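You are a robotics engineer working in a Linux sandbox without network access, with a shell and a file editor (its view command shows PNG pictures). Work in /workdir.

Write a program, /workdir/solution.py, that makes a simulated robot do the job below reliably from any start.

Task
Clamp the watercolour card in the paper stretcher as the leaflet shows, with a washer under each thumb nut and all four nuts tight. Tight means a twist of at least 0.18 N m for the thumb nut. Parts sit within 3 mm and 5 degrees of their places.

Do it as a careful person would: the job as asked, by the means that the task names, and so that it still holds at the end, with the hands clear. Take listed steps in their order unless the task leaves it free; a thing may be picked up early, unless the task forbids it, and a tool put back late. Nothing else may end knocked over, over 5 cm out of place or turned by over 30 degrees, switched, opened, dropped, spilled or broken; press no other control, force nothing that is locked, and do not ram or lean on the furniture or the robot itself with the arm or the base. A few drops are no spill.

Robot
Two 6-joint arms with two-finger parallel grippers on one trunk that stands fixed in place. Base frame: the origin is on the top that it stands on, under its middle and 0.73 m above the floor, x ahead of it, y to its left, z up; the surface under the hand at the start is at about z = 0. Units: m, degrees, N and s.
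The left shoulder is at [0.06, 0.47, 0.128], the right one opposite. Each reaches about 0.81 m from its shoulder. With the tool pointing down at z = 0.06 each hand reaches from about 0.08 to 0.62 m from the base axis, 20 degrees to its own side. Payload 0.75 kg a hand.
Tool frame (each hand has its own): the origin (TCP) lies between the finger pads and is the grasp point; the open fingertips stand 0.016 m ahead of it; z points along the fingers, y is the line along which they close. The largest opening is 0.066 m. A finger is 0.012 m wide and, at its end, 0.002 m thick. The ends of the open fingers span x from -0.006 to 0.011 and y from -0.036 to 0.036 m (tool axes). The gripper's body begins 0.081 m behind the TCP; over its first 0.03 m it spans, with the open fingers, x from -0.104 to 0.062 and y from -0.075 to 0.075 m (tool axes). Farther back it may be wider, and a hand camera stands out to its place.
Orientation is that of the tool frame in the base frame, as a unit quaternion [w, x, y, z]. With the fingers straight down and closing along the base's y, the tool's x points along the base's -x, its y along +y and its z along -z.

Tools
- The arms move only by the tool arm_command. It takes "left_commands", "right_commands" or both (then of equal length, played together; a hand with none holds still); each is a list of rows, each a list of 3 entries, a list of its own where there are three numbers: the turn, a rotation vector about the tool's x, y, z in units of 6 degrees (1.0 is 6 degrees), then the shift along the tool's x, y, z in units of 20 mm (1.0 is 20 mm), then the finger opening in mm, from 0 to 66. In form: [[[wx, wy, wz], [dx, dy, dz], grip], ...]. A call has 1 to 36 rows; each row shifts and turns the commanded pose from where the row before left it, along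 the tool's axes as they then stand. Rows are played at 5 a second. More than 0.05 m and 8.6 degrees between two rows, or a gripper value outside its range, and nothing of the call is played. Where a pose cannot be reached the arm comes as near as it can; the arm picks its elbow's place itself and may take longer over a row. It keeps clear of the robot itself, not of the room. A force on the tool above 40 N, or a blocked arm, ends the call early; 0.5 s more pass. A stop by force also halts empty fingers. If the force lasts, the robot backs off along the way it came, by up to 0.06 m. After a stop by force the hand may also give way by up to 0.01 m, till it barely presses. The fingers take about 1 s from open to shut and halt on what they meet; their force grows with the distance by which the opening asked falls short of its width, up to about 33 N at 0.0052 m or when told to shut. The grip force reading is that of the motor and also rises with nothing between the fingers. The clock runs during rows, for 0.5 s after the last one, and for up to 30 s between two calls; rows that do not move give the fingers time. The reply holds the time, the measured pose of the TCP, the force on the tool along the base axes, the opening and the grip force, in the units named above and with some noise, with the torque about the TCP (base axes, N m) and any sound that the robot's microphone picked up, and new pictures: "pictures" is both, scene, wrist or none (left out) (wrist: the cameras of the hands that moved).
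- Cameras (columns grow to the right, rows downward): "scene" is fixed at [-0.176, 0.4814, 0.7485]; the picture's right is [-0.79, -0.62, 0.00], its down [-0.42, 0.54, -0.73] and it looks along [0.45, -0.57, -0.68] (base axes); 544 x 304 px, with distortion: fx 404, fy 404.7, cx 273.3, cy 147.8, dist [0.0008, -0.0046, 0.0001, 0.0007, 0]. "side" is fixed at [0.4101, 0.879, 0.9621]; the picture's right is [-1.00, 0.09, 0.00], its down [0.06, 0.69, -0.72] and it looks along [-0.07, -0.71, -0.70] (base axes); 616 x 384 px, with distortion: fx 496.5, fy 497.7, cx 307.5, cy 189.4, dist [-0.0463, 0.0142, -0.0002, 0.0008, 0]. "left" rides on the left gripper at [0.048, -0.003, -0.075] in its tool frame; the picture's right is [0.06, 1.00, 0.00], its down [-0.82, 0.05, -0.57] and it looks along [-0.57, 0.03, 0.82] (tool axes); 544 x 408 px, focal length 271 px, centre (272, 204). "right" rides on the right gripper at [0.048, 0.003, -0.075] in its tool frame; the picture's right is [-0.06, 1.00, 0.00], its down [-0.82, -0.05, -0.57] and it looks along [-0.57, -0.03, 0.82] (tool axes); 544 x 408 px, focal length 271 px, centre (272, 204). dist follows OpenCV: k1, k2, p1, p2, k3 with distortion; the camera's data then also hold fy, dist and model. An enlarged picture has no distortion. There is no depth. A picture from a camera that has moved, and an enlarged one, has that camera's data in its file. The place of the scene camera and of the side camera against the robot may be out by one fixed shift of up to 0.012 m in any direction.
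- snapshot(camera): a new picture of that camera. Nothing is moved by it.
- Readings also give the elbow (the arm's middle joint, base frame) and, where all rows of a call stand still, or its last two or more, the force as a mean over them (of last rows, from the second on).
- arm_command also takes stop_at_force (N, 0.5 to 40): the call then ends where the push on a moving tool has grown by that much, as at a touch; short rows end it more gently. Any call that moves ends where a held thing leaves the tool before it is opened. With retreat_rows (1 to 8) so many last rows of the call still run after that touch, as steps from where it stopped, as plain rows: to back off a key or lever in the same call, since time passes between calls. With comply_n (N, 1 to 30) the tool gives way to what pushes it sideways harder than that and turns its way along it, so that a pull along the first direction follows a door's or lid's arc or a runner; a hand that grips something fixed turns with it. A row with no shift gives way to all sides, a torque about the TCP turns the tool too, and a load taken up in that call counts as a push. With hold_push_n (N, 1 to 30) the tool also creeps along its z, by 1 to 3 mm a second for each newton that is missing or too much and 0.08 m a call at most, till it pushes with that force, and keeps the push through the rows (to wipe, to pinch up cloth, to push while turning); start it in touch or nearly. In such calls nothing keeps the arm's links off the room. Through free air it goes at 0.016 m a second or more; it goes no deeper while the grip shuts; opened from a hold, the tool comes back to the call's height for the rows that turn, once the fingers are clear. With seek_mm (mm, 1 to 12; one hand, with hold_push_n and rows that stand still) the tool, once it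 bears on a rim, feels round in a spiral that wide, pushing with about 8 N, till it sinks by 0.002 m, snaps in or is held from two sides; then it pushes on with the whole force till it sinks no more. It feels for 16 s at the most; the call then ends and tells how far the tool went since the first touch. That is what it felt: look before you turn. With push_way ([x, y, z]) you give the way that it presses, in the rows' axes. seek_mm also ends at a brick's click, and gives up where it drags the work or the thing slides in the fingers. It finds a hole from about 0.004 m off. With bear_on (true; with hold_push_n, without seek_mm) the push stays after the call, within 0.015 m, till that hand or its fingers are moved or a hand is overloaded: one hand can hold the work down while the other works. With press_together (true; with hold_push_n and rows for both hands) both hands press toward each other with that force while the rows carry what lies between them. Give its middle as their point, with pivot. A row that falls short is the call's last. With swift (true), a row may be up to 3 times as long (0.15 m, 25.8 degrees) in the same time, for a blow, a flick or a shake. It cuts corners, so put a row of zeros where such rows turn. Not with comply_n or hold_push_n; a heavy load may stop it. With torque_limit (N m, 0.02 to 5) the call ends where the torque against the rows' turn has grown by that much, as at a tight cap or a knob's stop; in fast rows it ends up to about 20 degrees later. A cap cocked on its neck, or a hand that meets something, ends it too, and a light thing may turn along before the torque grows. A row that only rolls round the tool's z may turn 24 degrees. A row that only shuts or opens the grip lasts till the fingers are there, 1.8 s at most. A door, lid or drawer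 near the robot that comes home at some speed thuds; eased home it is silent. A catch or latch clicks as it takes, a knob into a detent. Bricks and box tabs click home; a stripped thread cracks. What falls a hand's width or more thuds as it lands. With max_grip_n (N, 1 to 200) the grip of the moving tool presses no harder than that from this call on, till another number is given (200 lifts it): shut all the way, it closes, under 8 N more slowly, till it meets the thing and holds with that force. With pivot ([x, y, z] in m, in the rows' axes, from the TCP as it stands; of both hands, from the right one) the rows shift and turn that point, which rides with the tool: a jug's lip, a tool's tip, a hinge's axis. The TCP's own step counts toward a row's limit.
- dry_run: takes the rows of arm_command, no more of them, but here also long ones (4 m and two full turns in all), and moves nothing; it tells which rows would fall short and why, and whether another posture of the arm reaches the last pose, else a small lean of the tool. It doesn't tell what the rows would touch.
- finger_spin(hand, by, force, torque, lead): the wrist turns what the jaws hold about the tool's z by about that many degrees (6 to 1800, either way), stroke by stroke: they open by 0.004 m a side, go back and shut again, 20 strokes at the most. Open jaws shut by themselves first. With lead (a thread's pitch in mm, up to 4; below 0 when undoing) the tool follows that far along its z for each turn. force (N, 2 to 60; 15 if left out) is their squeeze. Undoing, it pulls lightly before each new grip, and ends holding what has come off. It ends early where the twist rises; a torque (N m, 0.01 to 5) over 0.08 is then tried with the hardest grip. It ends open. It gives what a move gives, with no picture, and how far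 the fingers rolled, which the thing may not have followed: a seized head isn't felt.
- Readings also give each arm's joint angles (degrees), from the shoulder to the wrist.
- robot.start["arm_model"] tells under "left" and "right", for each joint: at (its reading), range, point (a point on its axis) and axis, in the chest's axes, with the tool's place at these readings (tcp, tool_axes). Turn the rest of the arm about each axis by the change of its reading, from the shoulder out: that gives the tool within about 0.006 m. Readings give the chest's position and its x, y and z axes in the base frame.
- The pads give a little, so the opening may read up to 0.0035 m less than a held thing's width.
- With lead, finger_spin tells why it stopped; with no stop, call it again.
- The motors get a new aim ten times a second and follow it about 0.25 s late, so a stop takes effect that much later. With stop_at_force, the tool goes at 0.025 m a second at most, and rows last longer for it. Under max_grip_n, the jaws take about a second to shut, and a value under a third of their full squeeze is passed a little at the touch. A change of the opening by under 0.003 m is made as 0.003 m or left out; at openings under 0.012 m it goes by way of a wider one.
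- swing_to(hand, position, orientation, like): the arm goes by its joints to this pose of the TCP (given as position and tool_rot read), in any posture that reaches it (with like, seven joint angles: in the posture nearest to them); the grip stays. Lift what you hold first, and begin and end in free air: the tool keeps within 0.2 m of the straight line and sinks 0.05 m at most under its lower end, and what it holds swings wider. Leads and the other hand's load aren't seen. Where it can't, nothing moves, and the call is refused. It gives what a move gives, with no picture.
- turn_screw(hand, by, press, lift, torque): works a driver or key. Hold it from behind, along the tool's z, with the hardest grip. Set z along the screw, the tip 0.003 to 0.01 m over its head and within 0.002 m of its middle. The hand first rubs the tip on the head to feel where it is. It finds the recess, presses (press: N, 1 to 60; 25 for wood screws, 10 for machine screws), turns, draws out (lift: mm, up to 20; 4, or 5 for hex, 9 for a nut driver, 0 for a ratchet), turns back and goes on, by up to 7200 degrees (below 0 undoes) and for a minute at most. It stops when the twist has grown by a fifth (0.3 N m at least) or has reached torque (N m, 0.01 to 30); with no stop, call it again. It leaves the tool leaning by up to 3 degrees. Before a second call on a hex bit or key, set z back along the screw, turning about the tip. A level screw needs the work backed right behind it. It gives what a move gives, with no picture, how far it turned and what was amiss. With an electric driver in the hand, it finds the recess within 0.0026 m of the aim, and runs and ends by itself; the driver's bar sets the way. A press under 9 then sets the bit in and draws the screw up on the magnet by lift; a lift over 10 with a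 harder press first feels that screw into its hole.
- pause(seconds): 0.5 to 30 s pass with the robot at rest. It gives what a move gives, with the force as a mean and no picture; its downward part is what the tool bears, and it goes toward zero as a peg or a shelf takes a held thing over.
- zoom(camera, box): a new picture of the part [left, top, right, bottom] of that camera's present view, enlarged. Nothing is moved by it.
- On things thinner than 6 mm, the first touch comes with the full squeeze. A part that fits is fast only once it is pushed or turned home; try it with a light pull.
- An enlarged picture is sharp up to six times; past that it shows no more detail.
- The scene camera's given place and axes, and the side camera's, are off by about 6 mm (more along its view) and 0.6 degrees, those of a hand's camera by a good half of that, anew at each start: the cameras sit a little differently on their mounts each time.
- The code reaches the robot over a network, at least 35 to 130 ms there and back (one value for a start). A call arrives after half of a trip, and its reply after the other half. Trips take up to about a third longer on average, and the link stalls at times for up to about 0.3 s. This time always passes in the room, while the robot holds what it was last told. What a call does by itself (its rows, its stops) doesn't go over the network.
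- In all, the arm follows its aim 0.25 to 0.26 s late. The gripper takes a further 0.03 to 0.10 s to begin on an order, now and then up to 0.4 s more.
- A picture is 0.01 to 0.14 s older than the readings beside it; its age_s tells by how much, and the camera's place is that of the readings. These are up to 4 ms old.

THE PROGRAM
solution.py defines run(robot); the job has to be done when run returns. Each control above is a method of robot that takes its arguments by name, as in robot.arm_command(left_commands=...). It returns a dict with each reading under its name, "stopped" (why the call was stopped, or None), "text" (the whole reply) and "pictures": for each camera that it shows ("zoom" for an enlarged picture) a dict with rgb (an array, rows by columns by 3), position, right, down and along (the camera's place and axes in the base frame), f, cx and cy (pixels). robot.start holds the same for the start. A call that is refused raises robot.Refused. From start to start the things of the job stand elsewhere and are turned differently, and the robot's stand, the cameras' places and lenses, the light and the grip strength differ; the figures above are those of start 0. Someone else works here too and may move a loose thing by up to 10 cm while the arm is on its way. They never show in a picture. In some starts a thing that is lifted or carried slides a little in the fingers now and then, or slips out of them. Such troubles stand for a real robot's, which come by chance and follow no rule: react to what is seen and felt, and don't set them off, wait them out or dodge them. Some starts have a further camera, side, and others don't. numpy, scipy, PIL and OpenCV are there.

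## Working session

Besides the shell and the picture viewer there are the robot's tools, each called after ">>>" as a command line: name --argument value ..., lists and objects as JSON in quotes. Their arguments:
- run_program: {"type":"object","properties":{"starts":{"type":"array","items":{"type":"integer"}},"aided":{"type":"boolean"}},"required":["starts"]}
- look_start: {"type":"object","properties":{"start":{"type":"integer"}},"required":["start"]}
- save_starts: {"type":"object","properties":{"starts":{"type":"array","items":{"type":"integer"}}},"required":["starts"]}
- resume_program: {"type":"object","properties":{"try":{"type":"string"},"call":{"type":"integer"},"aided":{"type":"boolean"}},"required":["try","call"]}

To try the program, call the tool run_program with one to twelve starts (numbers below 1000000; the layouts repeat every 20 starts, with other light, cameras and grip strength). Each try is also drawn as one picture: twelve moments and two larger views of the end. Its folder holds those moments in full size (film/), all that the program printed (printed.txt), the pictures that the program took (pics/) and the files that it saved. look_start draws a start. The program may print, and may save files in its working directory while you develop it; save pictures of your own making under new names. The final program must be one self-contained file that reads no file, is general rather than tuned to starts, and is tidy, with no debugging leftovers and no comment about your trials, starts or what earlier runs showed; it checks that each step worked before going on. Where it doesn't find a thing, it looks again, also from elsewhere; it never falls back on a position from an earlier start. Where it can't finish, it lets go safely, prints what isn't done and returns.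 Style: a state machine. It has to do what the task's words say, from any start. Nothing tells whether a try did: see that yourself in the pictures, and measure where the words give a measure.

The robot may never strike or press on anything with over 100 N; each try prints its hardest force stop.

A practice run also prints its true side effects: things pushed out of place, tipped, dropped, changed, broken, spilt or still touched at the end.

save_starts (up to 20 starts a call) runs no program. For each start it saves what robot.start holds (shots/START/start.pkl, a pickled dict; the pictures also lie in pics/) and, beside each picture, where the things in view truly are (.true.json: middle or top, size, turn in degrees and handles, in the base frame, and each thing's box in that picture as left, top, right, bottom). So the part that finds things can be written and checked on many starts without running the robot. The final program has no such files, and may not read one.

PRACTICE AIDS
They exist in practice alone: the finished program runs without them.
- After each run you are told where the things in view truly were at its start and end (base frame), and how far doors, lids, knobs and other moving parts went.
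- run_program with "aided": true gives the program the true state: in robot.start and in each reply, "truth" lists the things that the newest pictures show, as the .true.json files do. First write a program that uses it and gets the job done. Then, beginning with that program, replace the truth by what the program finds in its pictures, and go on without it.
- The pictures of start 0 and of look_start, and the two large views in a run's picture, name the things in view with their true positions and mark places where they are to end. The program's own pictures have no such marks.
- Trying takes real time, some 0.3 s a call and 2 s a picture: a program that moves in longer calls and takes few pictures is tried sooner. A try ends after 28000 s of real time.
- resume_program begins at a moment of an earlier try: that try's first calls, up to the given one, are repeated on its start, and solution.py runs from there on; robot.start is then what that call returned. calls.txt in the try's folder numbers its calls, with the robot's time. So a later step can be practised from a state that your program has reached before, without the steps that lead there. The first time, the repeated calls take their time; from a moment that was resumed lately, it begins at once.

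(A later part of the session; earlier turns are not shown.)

```bash
cd /workdir && ls runs | tail -8 && wc -l dev/src/*.py
```

```text
012_start1
012_start11
012_start15
012_start16
013_start11
013_start12
013_start14
013_start15
   46 dev/src/00_head.py
   94 dev/src/10_geometry.py
  191 dev/src/20_shapes.py
  237 dev/src/30_vision.py
  120 dev/src/40_kinematics.py
  178 dev/src/50_arm.py
   29 dev/src/55_room.py
   57 dev/src/58_parts.py
  130 dev/src/60_finding.py
  150 dev/src/70_cell.py
  111 dev/src/72_eyes.py
 1343 total
```

```bash
cd /workdir && for s in 11 12 14 15; do echo == $s; cat runs/013_start$s/out.txt | cut -c1-220; done
```

```text
== 11
left True [0.62 0.63 0.38 0.36 0.58 0.43 0.24 0.54 0.94 0.31 0.73 0.73 0.62 0.8 ] 21.909099102020264
right True [1.02 0.43 0.29 0.76 0.32 0.68 0.59 0.47 0.43 1.42 0.57 0.6  0.57 0.61] 47.527634620666504
   gather card [412.82 170.24  41.39] 0.76
   gather long bar [ 173.6  -152.71   10.05] 0.90
   gather long bar [ 353.25 -354.69   19.66] 0.93
   gather short bar [ 378.88 -546.33   11.64] 0.91
   gather short bar [ 353.07 -414.53   19.89] 0.94
   gather thumb nut [497.75 -31.32  19.68] 0.92
   gather thumb nut [226.52  54.51  21.15] 0.74
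   gather thumb nut [180.93 175.05   9.5 ] 0.67
   gather thumb nut [177.19 257.19  13.5 ] 0.60
   gather thumb nut [183. 366.  20.] 0.00
   gather washer [293.55  84.93  22.13] 0.81
   gather washer [293.04 141.22  21.54] 0.77
   gather washer [292.83 198.42  20.81] 0.82
   gather washer [ 431.07 -397.85   19.2 ] 0.43
   gather washer [186.02 -53.09  17.91] 0.46
   gather washer [292.92 254.97  17.86] 0.81
   gather thumb nut [176.66 259.46  11.93] 0.65
survey calls 12 83.24995446205139
S card [-0.72 -0.57  0.39] tilt 0/0 38
S long bar [0.16 0.41 0.05] tilt 179/179 38
S long bar [-0.13 -0.51 -0.34] tilt 1/0 38
S short bar [ 1.56 -2.15 -2.36] tilt 31/31 38
S short bar [-0.29 -0.35 -0.11] tilt 1/0 38
S thumb nut [ 0.27 -0.1  -0.32] tilt 1/0 38
S thumb nut [ 1.01 -0.36  1.15] tilt 1/0 38
S thumb nut [-1.62 -0.83 -0.5 ] tilt 24/25 38
S washer [0.04 0.08 0.13] tilt 2/0 38
S washer [-0.49 -0.62 -0.46] tilt 15/0 38
S washer [-0.72 -0.42 -1.19] tilt 19/0 38
S washer [-0.65 -0.87 -4.14] tilt 2/0 38
S thumb nut [-1.91  1.58 -0.07] tilt 96/90 38
   inspect short bar [ 378.5  -545.74   14.05] tilt 31 0.97 [0.97 0.97]
I short bar [ 1.18 -1.56  0.05] tilt 31/31 40
   inspect short bar [ 353.83 -414.54   20.46] tilt 1 0.97 [0.97 0.96]
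I short bar [ 0.47 -0.37  0.46] tilt 1/0 42
   inspect long bar [ 353.77 -354.72   19.61] tilt 1 0.91 [0.93 0.9 ]
I long bar [ 0.39 -0.54 -0.39] tilt 1/0 44
   inspect long bar [ 173.4  -153.16    9.6 ] tilt 179 0.85 [0.8  0.95]
I long bar [-0.05 -0.04 -0.4 ] tilt 179/179 46
   inspect thumb nut [498.1  -31.43  20.21] tilt 1 0.91 [0.91 0.92]
I thumb nut [ 0.62 -0.21  0.21] tilt 1/0 48
   inspect thumb nut [224.69  53.06  20.63] tilt 0 0.90 [0.92 0.94]
I thumb nut [-0.82 -1.8   0.63] tilt 0/0 52
   inspect washer [292.58  84.35  23.04] tilt 2 0.76 [0.91 0.85]
I washer [-0.94 -0.49  1.04] tilt 2/0 54
   inspect washer [291.81 141.26  23.18] tilt 6 0.75 [0.9  0.87]
I washer [-1.72 -0.58  1.18] tilt 6/0 56
   inspect card [411.69 171.27  40.99] tilt 0 0.89 [0.81 0.98]
I card [-1.86  0.46 -0.01] tilt 0/0 58
   inspect thumb nut [180.68 173.89  12.41] tilt 24 0.91 [0.95 0.93]
I thumb nut [-1.86 -1.99  2.41] tilt 24/25 60
   inspect washer [291.78 198.12  23.03] tilt 2 0.81 [0.85 0.89]
I washer [-1.77 -0.72  1.03] tilt 2/0 62
   inspect washer [291.19 255.3   22.55] tilt 9 0.68 [0.8  0.77]
I washer [-2.38 -0.54  0.55] tilt 9/0 64
   inspect thumb nut [175.23 256.47  12.92] tilt 89 0.86 [0.88 0.86]
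I thumb nut [-3.34 -1.41  0.92] tilt 89/90 66
time 136.16315841674805 265.9
== 12
left True [0.99 0.49 0.48 0.65 0.48 0.83 0.42 0.74 0.54 0.33 0.67 0.75 0.79 0.83] 20.26546812057495
right True [0.87 0.43 0.32 0.55 0.49 0.37 0.29 0.33 0.54 0.24 0.76 0.89 0.93 0.85] 45.02963900566101
== 14
left True [0.76 0.72 0.34 0.34 0.87 0.8  0.48 0.81 0.53 0.53 0.66 0.61 0.64 0.56] 21.968340396881104
right True [0.74 0.79 0.57 1.92 0.68 0.38 0.76 0.88 0.48 0.64 0.81 0.91 0.82 0.75] 49.24354290962219
   gather card [431.46 220.44  42.72] 0.86
   gather long bar [ 360.12 -337.7    18.8 ] 0.94
   gather long bar [ 370.27 -243.76   18.83] 0.94
   gather short bar [ 292.91 -411.36   18.67] 0.91
   gather short bar [ 337.92 -497.73    7.55] 0.85
   gather thumb nut [228.78 153.03  20.47] 0.87
   gather thumb nut [513.75  43.09  19.92] 0.92
   gather thumb nut [222.17 106.84  20.65] 0.90
   gather thumb nut [200.91 330.51  11.36] 0.62
   gather washer [311.8  306.31  21.9 ] 0.83
   gather washer [311.55 192.16  22.25] 0.85
   gather washer [311.66 249.15  21.98] 0.87
   gather washer [311.4  135.06  23.65] 0.83
survey calls 4 68.60605883598328
S card [-0.62 -1.11  1.72] tilt 1/0 30
S long bar [-0.48 -0.45 -1.2 ] tilt 1/0 30
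S long bar [-0.58 -0.47 -1.17] tilt 0/0 30
S short bar [-0.49 -0.28 -1.33] tilt 1/0 30
S short bar [-1.26 -0.53 -0.45] tilt 1/0 30
S thumb nut [-0.12 -0.06  0.47] tilt 2/0 30
S thumb nut [ 0.14 -0.25 -0.08] tilt 1/0 30
S thumb nut [ 0.39 -0.27  0.65] tilt 1/0 30
S thumb nut [-0.46 -0.66  1.36] tilt 26/25 30
S washer [-0.5  -0.56 -0.1 ] tilt 23/0 30
S washer [-0.45 -0.72  0.25] tilt 17/0 30
S washer [-0.5  -0.73 -0.02] tilt 16/0 30
S washer [-0.45 -0.82  1.65] tilt 4/0 30
   inspect short bar [ 338.71 -496.89    6.65] tilt 1 0.96 [0.95 0.98]
I short bar [-0.47  0.31 -1.35] tilt 1/0 33
   inspect short bar [ 292.39 -411.48   20.06] tilt 1 0.94 [0.96 0.97]
I short bar [-1.02 -0.4   0.06] tilt 1/0 35
   inspect long bar [ 359.74 -338.11   18.96] tilt 1 0.94 [0.97 0.95]
I long bar [-0.86 -0.85 -1.04] tilt 1/0 37
   inspect long bar [ 370.03 -243.81   19.27] tilt 1 0.96 [0.96 0.97]
I long bar [-0.82 -0.53 -0.73] tilt 1/0 39
   inspect thumb nut [513.35  44.57  19.83] tilt 1 0.92 [0.91 0.93]
I thumb nut [-0.26  1.23 -0.17] tilt 1/0 42
   inspect thumb nut [220.42 105.26  21.21] tilt 0 0.88 [0.92 0.9 ]
I thumb nut [-1.36 -1.85  1.21] tilt 0/0 44
   inspect washer [311.65 135.32  21.13] tilt 7 0.69 [0.86 0.72]
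I washer [-0.21 -0.55 -0.87] tilt 7/0 46
   inspect thumb nut [228.01 151.7   20.12] tilt 1 0.89 [0.91 0.89]
I thumb nut [-0.88 -1.4   0.12] tilt 1/0 48
   inspect washer [311.57 192.26  21.57] tilt 1 0.80 [0.87 0.89]
I washer [-0.43 -0.61 -0.43] tilt 1/0 50
   inspect card [431.59 221.54  41.57] tilt 0 0.91 [0.84 0.99]
I card [-0.49 -0.02  0.57] tilt 0/0 52
   inspect washer [311.31 249.43  21.48] tilt 1 0.79 [0.87 0.86]
I washer [-0.84 -0.44 -0.52] tilt 1/0 54
   inspect washer [311.67 306.96  22.76] tilt 1 0.79 [0.89 0.86]
I washer [-0.64  0.09  0.76] tilt 1/0 56
TROUBLE there is no free way for the left arm
time 121.1643967628479 233.8
== 15
left True [0.51 0.21 0.45 0.31 0.38 0.19 0.56 0.52 0.42 0.4  0.36 0.37 0.34 0.38] 21.637330055236816
right True [0.21 0.43 0.6  0.54 0.65 0.53 0.22 0.54 0.35 0.47 0.69 0.34 0.29 0.32] 49.97003531455994
   gather card [416.42 233.15  43.16] 0.76
   gather long bar [ 406.42 -478.03   15.36] 0.85
   gather long bar [ 293.45 -289.87   19.96] 0.93
   gather short bar [ 357.59 -412.13   19.48] 0.88
   gather short bar [ 336.49 -369.07   19.81] 0.91
   gather thumb nut [489.88 111.3   20.32] 0.93
   gather thumb nut [180.98  71.2    8.27] 0.85
   gather thumb nut [158.57 185.29   3.45] 0.80
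   gather washer [296.74 204.36  21.85] 0.72
   gather washer [297.01 318.98  21.49] 0.79
   gather washer [297.16 262.11  20.99] 0.81
   gather washer [350.99 323.15  20.97] 0.35
   gather washer [297.29 142.2   16.88] 0.47
   gather washer [ 440.81 -390.6    21.58] 0.36
   gather washer [ 251.88 -623.29    1.79] 0.56
   gather thumb nut [180.82  71.16   8.28] 0.87
   gather thumb nut [489.88 111.3   20.32] 0.93
   gather washer [296.61 147.15  22.16] 0.86
survey calls 13 86.68434286117554
S card [-0.11 -0.21  2.16] tilt 1/0 39
S long bar [-0.18 -0.38  0.36] tilt 13/13 39
S long bar [ 0.13 -0.05 -0.04] tilt 1/0 39
S short bar [ 0.09 -0.41 -0.52] tilt 1/0 39
S short bar [ 0.06 -0.31 -0.19] tilt 1/0 39
S thumb nut [ 0.16 -0.17  0.32] tilt 1/0 39
S thumb nut [0.21 0.19 0.27] tilt 1/0 39
S thumb nut [-0.03 -0.68 -4.55] tilt 11/180 39
S washer [ 0.16  0.17 -0.15] tilt 3/0 39
S washer [ 0.6   0.8  -0.51] tilt 8/0 39
S washer [ 0.67  0.92 -1.01] tilt 13/0 39
S washer [-0.05 -0.03  0.16] tilt 0/0 39
   inspect long bar [ 406.14 -478.21   15.5 ] tilt 12 0.96 [0.96 0.96]
I long bar [-0.46 -0.56  0.5 ] tilt 12/13 41
   inspect short bar [ 357.03 -412.03   20.03] tilt 0 0.97 [0.96 0.98]
I short bar [-0.47 -0.31  0.03] tilt 0/0 43
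   inspect short bar [ 336.04 -369.1    20.23] tilt 1 0.97 [0.97 0.97]
I short bar [-0.4  -0.34  0.23] tilt 1/0 45
   inspect long bar [ 293.12 -290.12   20.41] tilt 1 0.96 [0.95 0.97]
I long bar [-0.2  -0.3   0.41] tilt 1/0 47
   inspect thumb nut [180.92  72.11   8.05] tilt 1 0.90 [0.92 0.88]
I thumb nut [0.14 1.1  0.05] tilt 1/0 50
   inspect thumb nut [489.91 111.12  19.98] tilt 0 0.90 [0.92 0.92]
I thumb nut [ 0.19 -0.36 -0.02] tilt 0/0 52
   inspect washer [297.03 147.38  22.2 ] tilt 1 0.87 [0.9  0.92]
I washer [0.37 0.2  0.2 ] tilt 1/0 54
   inspect thumb nut [159.07 186.79   8.29] tilt 179 0.85 [0.86 0.85]
I thumb nut [0.46 0.81 0.29] tilt 179/180 56
   inspect washer [297.16 204.59  22.12] tilt 1 0.86 [0.89 0.9 ]
I washer [0.59 0.4  0.12] tilt 1/0 58
   inspect card [417.45 233.49  41.12] tilt 0 0.91 [0.84 0.99]
I card [0.92 0.12 0.12] tilt 0/0 60
TROUBLE there is no free way for the left arm
   inspect washer [297.17 318.64  22.17] tilt 1 0.84 [0.87 0.86]
I washer [0.76 0.45 0.17] tilt 1/0 63
time 133.7918348312378 262.6
```

```bash
cd /workdir && cat dev/src/00_head.py dev/src/10_geometry.py dev/src/20_shapes.py
```

```text
"""Clamp the watercolour card in the paper stretcher."""

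from functools import lru_cache
from itertools import product

import cv2
import numpy as np
from scipy.spatial.transform import Rotation

# Sizes of the kit (m).
SKIN = 0.0003
BOARD_TOP = 0.012
BOARD_HALF = (0.16, 0.41)
BASE_HALF = (0.100, 0.130)
BASE_TOP = 0.036
BASE_THICK = 0.018
STUD_RADIUS = 0.003
STUD_HEIGHT = 0.033
LONG_SPAN = 0.226
SHORT_SPAN = 0.164
STUDS = np.array([[x * SHORT_SPAN / 2, y * LONG_SPAN / 2, 0.0] for x in (-1, 1) for y in (-1, 1)])
BAR_WIDTH = 0.026
BAR_THICK = 0.016
BAR_HOLE = 0.0035
BEVEL = 0.00012
LAP_PLAY = 0.0005
CARD_HALF = (0.074, 0.105)
CARD_THICK = 0.002
WASHER_RADIUS = 0.010
WASHER_HOLE = 0.0035
WASHER_THICK = 0.004
NUT_RADIUS = 0.01265
NUT_BOSS = 0.0076
NUT_HOLE = 0.0031
NUT_HEIGHT = 0.016
NUT_HEAD = 0.011

# The robot.
GAMMA = 1.35
WAIST_INWARD = 75.5
WAIST_OUTWARD = 60.0
WIDE_OPEN = 0.066
TIP = 0.016
TIP_SEEN = 0.0172


# ---------------------------------------------------------------- geometry

AHEAD, LEFT, UP = np.eye(3)
DOWNWARD = np.diag([-1.0, 1.0, -1.0])


def unit(v):
    v = np.asarray(v, float)
    return v / max(np.linalg.norm(v), 1e-12)


def turn(vector):
    """Rotation matrix of a rotation vector in radians."""
    return cv2.Rodrigues(np.asarray(vector, float))[0]


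def about(axis, degrees):
    return turn(unit(axis) * np.radians(degrees))


def rotvec(matrix):
    sine = np.array([matrix[2, 1] - matrix[1, 2], matrix[0, 2] - matrix[2, 0], matrix[1, 0] - matrix[0, 1]]) / 2
    cosine = (np.trace(matrix) - 1) / 2
    if cosine < -0.9:
        return Rotation.from_matrix(matrix).as_rotvec()
    return unit(sine) * np.arctan2(np.linalg.norm(sine), cosine)


def angle_between(a, b):
    return np.degrees(np.arccos(np.clip(unit(a) @ unit(b), -1, 1)))


def swing(a, b):
    """The least rotation that takes direction a to direction b."""
    axis = np.cross(a, b)
    if np.linalg.norm(axis) < 1e-9:
        axis = np.cross(a, [0.3, 0.5, 0.8])
    return about(axis, angle_between(a, b))


def pose(position=(0, 0, 0), axes=None):
    matrix = np.eye(4)
    matrix[:3, 3] = position
    if axes is not None:
        matrix[:3, :3] = axes
    return matrix


def inverse(matrix):
    return pose(-matrix[:3, :3].T @ matrix[:3, 3], matrix[:3, :3].T)


def apply(matrix, points):
    return np.asarray(points, float) @ matrix[:3, :3].T + matrix[:3, 3]


def moved(matrix, step):
    """The pose turned about its own origin by step[:3] and shifted by step[3:] (outer axes)."""
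    return pose(matrix[:3, 3] + step[3:], turn(step[:3]) @ matrix[:3, :3])


def shifted(matrix, shift):
    return pose(matrix[:3, 3] + shift, matrix[:3, :3])


def difference(a, b):
    """The step for which moved(b, step) is a."""
    return np.r_[rotvec(a[:3, :3] @ b[:3, :3].T), a[:3, 3] - b[:3, 3]]


def between(start, end, stride, degrees):
    """Poses on the straight way from start (left out) to end, at most a stride and an angle apart."""
    step = difference(end, start)
    count = max(np.linalg.norm(step[3:]) / stride, np.degrees(np.linalg.norm(step[:3])) / degrees)
    return [moved(start, step * share) for share in np.linspace(0, 1, int(count) + 2)[1:]]


def heading(vector):
    return np.degrees(np.arctan2(vector[1], vector[0]))


def wrap(degrees, period=360):
    return (degrees + period / 2) % period - period / 2


def spread(degrees, metres, origin=None, pivot=None):
    """Covariance of a pose at origin that may turn about pivot and may shift."""
    sigma = np.r_[np.radians(np.broadcast_to(degrees, 3)), np.broadcast_to(metres, 3)]
    carry = np.eye(6)
    if pivot is not None:
        carry[3:, :3] = np.cross(np.eye(3), np.asarray(origin) - pivot).T
    return carry @ np.diag(sigma ** 2) @ carry.T


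# ---------------------------------------------------------------- shapes of the parts

class Shape:
    """A rigid thing as points on its edges, and as boxes and upright cylinders that hide things.

    Each point carries the normals of the two faces that meet there.
    """

    def __init__(self, colour):
        self.colour = colour
        self.points = np.zeros((0, 3))
        self.first = np.zeros((0, 3))
        self.second = np.zeros((0, 3))
        self.weights = np.zeros(0)
        self.boxes = []
        self.cylinders = []

    def add(self, points, first, second, weight):
        count = len(points)
        self.points = np.r_[self.points, points]
        self.first = np.r_[self.first, np.broadcast_to(first, (count, 3))]
        self.second = np.r_[self.second, np.broadcast_to(second, (count, 3))]
        self.weights = np.r_[self.weights, [weight] * count]

    def line(self, start, end, first, second, pitch, weight=1.0):
        start, end = np.array(start, float), np.array(end, float)
        count = max(1, round(np.linalg.norm(end - start) / pitch))
        share = (np.arange(count)[:, None] + 0.5) / count
        self.add(start + share * (end - start), first, second, weight)

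    def ring(self, centre, radius, facing, count, hole=False, weight=1.0):
        angles = 2 * np.pi * (np.arange(count) + 0.5) / count
        outward = np.c_[np.cos(angles), np.sin(angles), np.zeros(count)]
        self.add(centre + radius * outward, facing * UP, -outward if hole else outward, weight)

    def prism(self, outline, half_width, pitch, foot=1.0):
        """The edges of an anticlockwise outline in (x, z), drawn out along y."""
        corners = [np.array([x, 0.0, z]) for x, z in outline]
        side = np.array([0.0, 1.0, 0.0])
        for before, here, after in zip(corners[-1:] + corners, corners, corners[1:] + corners[:1]):
            last, face = np.cross(unit(here - before), -side), np.cross(unit(after - here), -side)
            for sign in (-1, 1):
                offset = sign * half_width * side
                self.line(here + offset, after + offset, face, sign * side, pitch,
                          foot if face[2] < -0.5 else 1.0)
            if last @ (after - here) < 0:
                self.line(here - half_width * side, here + half_width * side, last, face,
                          min(pitch, half_width / 4), foot if min(last[2], face[2]) < -0.5 else 1.0)

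    def box(self, centre, half):
        self.boxes.append((np.array(centre, float), np.array(half, float)))

    def hides(self, eye, points):
        """Which points lie behind the solid as seen from the eye (all in the shape's frame)."""
        way = points - eye
        way = np.where(np.abs(way) < 1e-9, 1e-9, way)
        hidden = np.zeros(len(points), bool)
        for centre, half in self.boxes:
            low, high = (centre - half + SKIN - eye) / way, (centre + half - SKIN - eye) / way
            enter, leave = np.minimum(low, high).max(1), np.maximum(low, high).min(1)
            hidden |= (enter < leave) & (enter < 1) & (leave > 0)
        for x, y, radius, bottom, top, _ in self.cylinders:
            start = eye[:2] - (x, y)
            square = (way[:, :2] ** 2).sum(1)
            middle = -(way[:, :2] @ start) / square
            room = middle ** 2 - (start @ start - (radius - SKIN) ** 2) / square
            half = np.sqrt(np.maximum(room, 0))
            low, high = (bottom + SKIN - eye[2]) / way[:, 2], (top - SKIN - eye[2]) / way[:, 2]
            enter = np.maximum(middle - half, np.minimum(low, high))
            leave = np.minimum(middle + half, np.maximum(low, high))
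            hidden |= (room > 0) & (enter < leave) & (enter < 1) & (leave > 0)
        return hidden

    def edges(self, eye):
        """The edge points that the eye sees: place, direction, way into the face, and kind."""
        sight = eye - self.points
        sight /= np.linalg.norm(sight, axis=1)[:, None]
        one, two = (self.first * sight).sum(1), (self.second * sight).sum(1)
        inward = -np.where((one > two)[:, None], self.second, self.first)
        crease = np.minimum(one, two) > 0.03
        keep = np.maximum(one, two) > 0.1
        found = [self.points, np.cross(self.first, self.second), inward, crease, self.weights]
        found = [part[keep] for part in found]
        for x, y, radius, bottom, top, outlined in self.cylinders:
            flat = np.r_[eye[:2] - (x, y), 0.0]
            if not outlined or np.linalg.norm(flat) < 1.5 * radius:
                continue
            count = max(2, round((top - bottom) / 0.002))
            heights = bottom + (top - bottom) * (np.arange(count) + 0.5) / count
            for sign in (-1, 1):
                out = turn(sign * UP * np.arccos(radius / np.linalg.norm(flat))) @ unit(flat)
                extra = [np.array([x, y, 0.0]) + radius * out + heights[:, None] * UP,
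                         np.tile(UP, (count, 1)), np.tile(-out, (count, 1)),
                         np.zeros(count, bool), np.ones(count)]
                found = [np.concatenate(pair) for pair in zip(found, extra)]
        found[3] = found[3] | self.hides(eye, 2 * (found[0] - 0.001 * found[2]) - eye)
        seen = ~self.hides(eye, found[0])
        return [part[seen] for part in found]


def slab_shape(half, top, bottom, colour, pitch, foot=0.3):
    shape = Shape(colour)
    shape.prism([(-half[0], bottom), (half[0], bottom), (half[0], top), (-half[0], top)], half[1], pitch, foot)
    shape.box([0, 0, (top + bottom) / 2], [half[0], half[1], (top - bottom) / 2])
    return shape


def base_shape():
    """Origin in the middle of the top face, the long side along y."""
    shape = slab_shape(BASE_HALF, 0.0, -BASE_THICK, "wood", 0.005)
    for x, y, _ in STUDS:
        shape.cylinders.append((x, y, STUD_RADIUS, 0.0, STUD_HEIGHT, False))
    return shape


def bar_shape(span, colour, tabs):
    """Origin in the middle, the holes along x; tabs is +1 with the end tabs flush on top, else -1."""
    end, step, half = span / 2 + BAR_WIDTH / 2, span / 2 - BAR_WIDTH / 2 - LAP_PLAY, BAR_THICK / 2
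    outline = [(-end, -half), (end, -half), (end, 0), (step, 0), (step, half),
               (-step, half), (-step, 0), (-end, 0)]
    if tabs > 0:
        outline = [(-x, -z) for x, z in outline]
    shape = Shape(colour)
    shape.prism(outline, BAR_WIDTH / 2 - BEVEL, 0.005, 0.4)
    shape.box([0, 0, 0], [step, BAR_WIDTH / 2, half])
    shape.box([0, 0, tabs * half / 2], [end, BAR_WIDTH / 2, half / 2])
    for x in (-span / 2, span / 2):
        for facing in (-1, 1):
            centre = np.array([x, 0, (tabs + facing) * half / 2])
            shape.ring(centre, BAR_HOLE, facing, 14, hole=True)
    return shape


def nut_shape():
    """Origin in the middle of its height, the boss downward."""
    shape = Shape("brass")
    top, neck = NUT_HEIGHT / 2, NUT_HEIGHT / 2 - NUT_HEAD
    shape.ring(top * UP, NUT_RADIUS, 1, 48)
    shape.ring(neck * UP, NUT_RADIUS, -1, 48, weight=0.7)
    shape.ring(-top * UP, NUT_BOSS, -1, 28, weight=0.7)
    shape.ring(top * UP, NUT_HOLE, 1, 20, hole=True)
    shape.ring(-top * UP, NUT_HOLE, -1, 20, hole=True)
    shape.cylinders = [(0, 0, NUT_RADIUS, neck, top, True), (0, 0, NUT_BOSS, -top, neck, True)]
    return shape


def washer_shape():
    shape = Shape("dark")
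    half = WASHER_THICK / 2
    for facing in (-1, 1):
        shape.ring(facing * half * UP, WASHER_RADIUS, facing, 48)
        shape.ring(facing * half * UP, WASHER_HOLE, facing, 20, hole=True, weight=0.5)
    shape.cylinders = [(0, 0, WASHER_RADIUS, -half, half, True)]
    return shape


def finger_edges(gap, side):
    """In the tool's frame: the two corners of a fingertip, and the ways its outline runs back from them."""
    near, far = np.array([0.0083, side * gap / 2, TIP_SEEN]), np.array([-0.0017, side * gap / 2, TIP_SEEN])
    return near, far, np.array([0.2, side * 0.44, -1.0]), np.array([-0.36, side * 0.1, -1.0])


def fingers_shape(gap):
    shape = Shape("black")
    for side in (-1, 1):
        near, far, back, inner = finger_edges(gap, side)
        corner = near + side * 0.00146 * LEFT
        pad = unit([0, -side, -0.1])
        shape.line(near, far, pad, UP, 0.0005)
        shape.line(corner, corner + 0.02 * back, unit([1, 0, 0.2]), unit([0, side, 0.44]), 0.001)
        shape.line(far, far + 0.045 * inner, pad, unit([-1, 0, 0.36]), 0.002)
    return shape


@lru_cache(64)
def hand_cloud(gap):
    """Points all over the gripper in the tool's frame, and how much room each stands for."""
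    points, pads = [], []
    for depth in (0, 0.002, 0.005, 0.009, 0.014, 0.02, 0.028, 0.038, 0.05, 0.065, 0.08):
        for x in np.linspace(-0.002 - 0.36 * depth, 0.0085 + 0.3 * depth, 4):
            for y in (0.1 * depth, 0.002 + 0.44 * depth):
                points += [(x, side * (gap / 2 + y), TIP - depth) for side in (-1, 1)]
                pads += [0.06 * depth] * 2
    for z in (-0.081, -0.111):
        for x in np.linspace(-0.104, 0.062, 10):
            for y in np.linspace(-0.075, 0.075, 9):
                points.append((x, y, z))
                pads.append(0.007)
    return np.array(points), np.array(pads)
```

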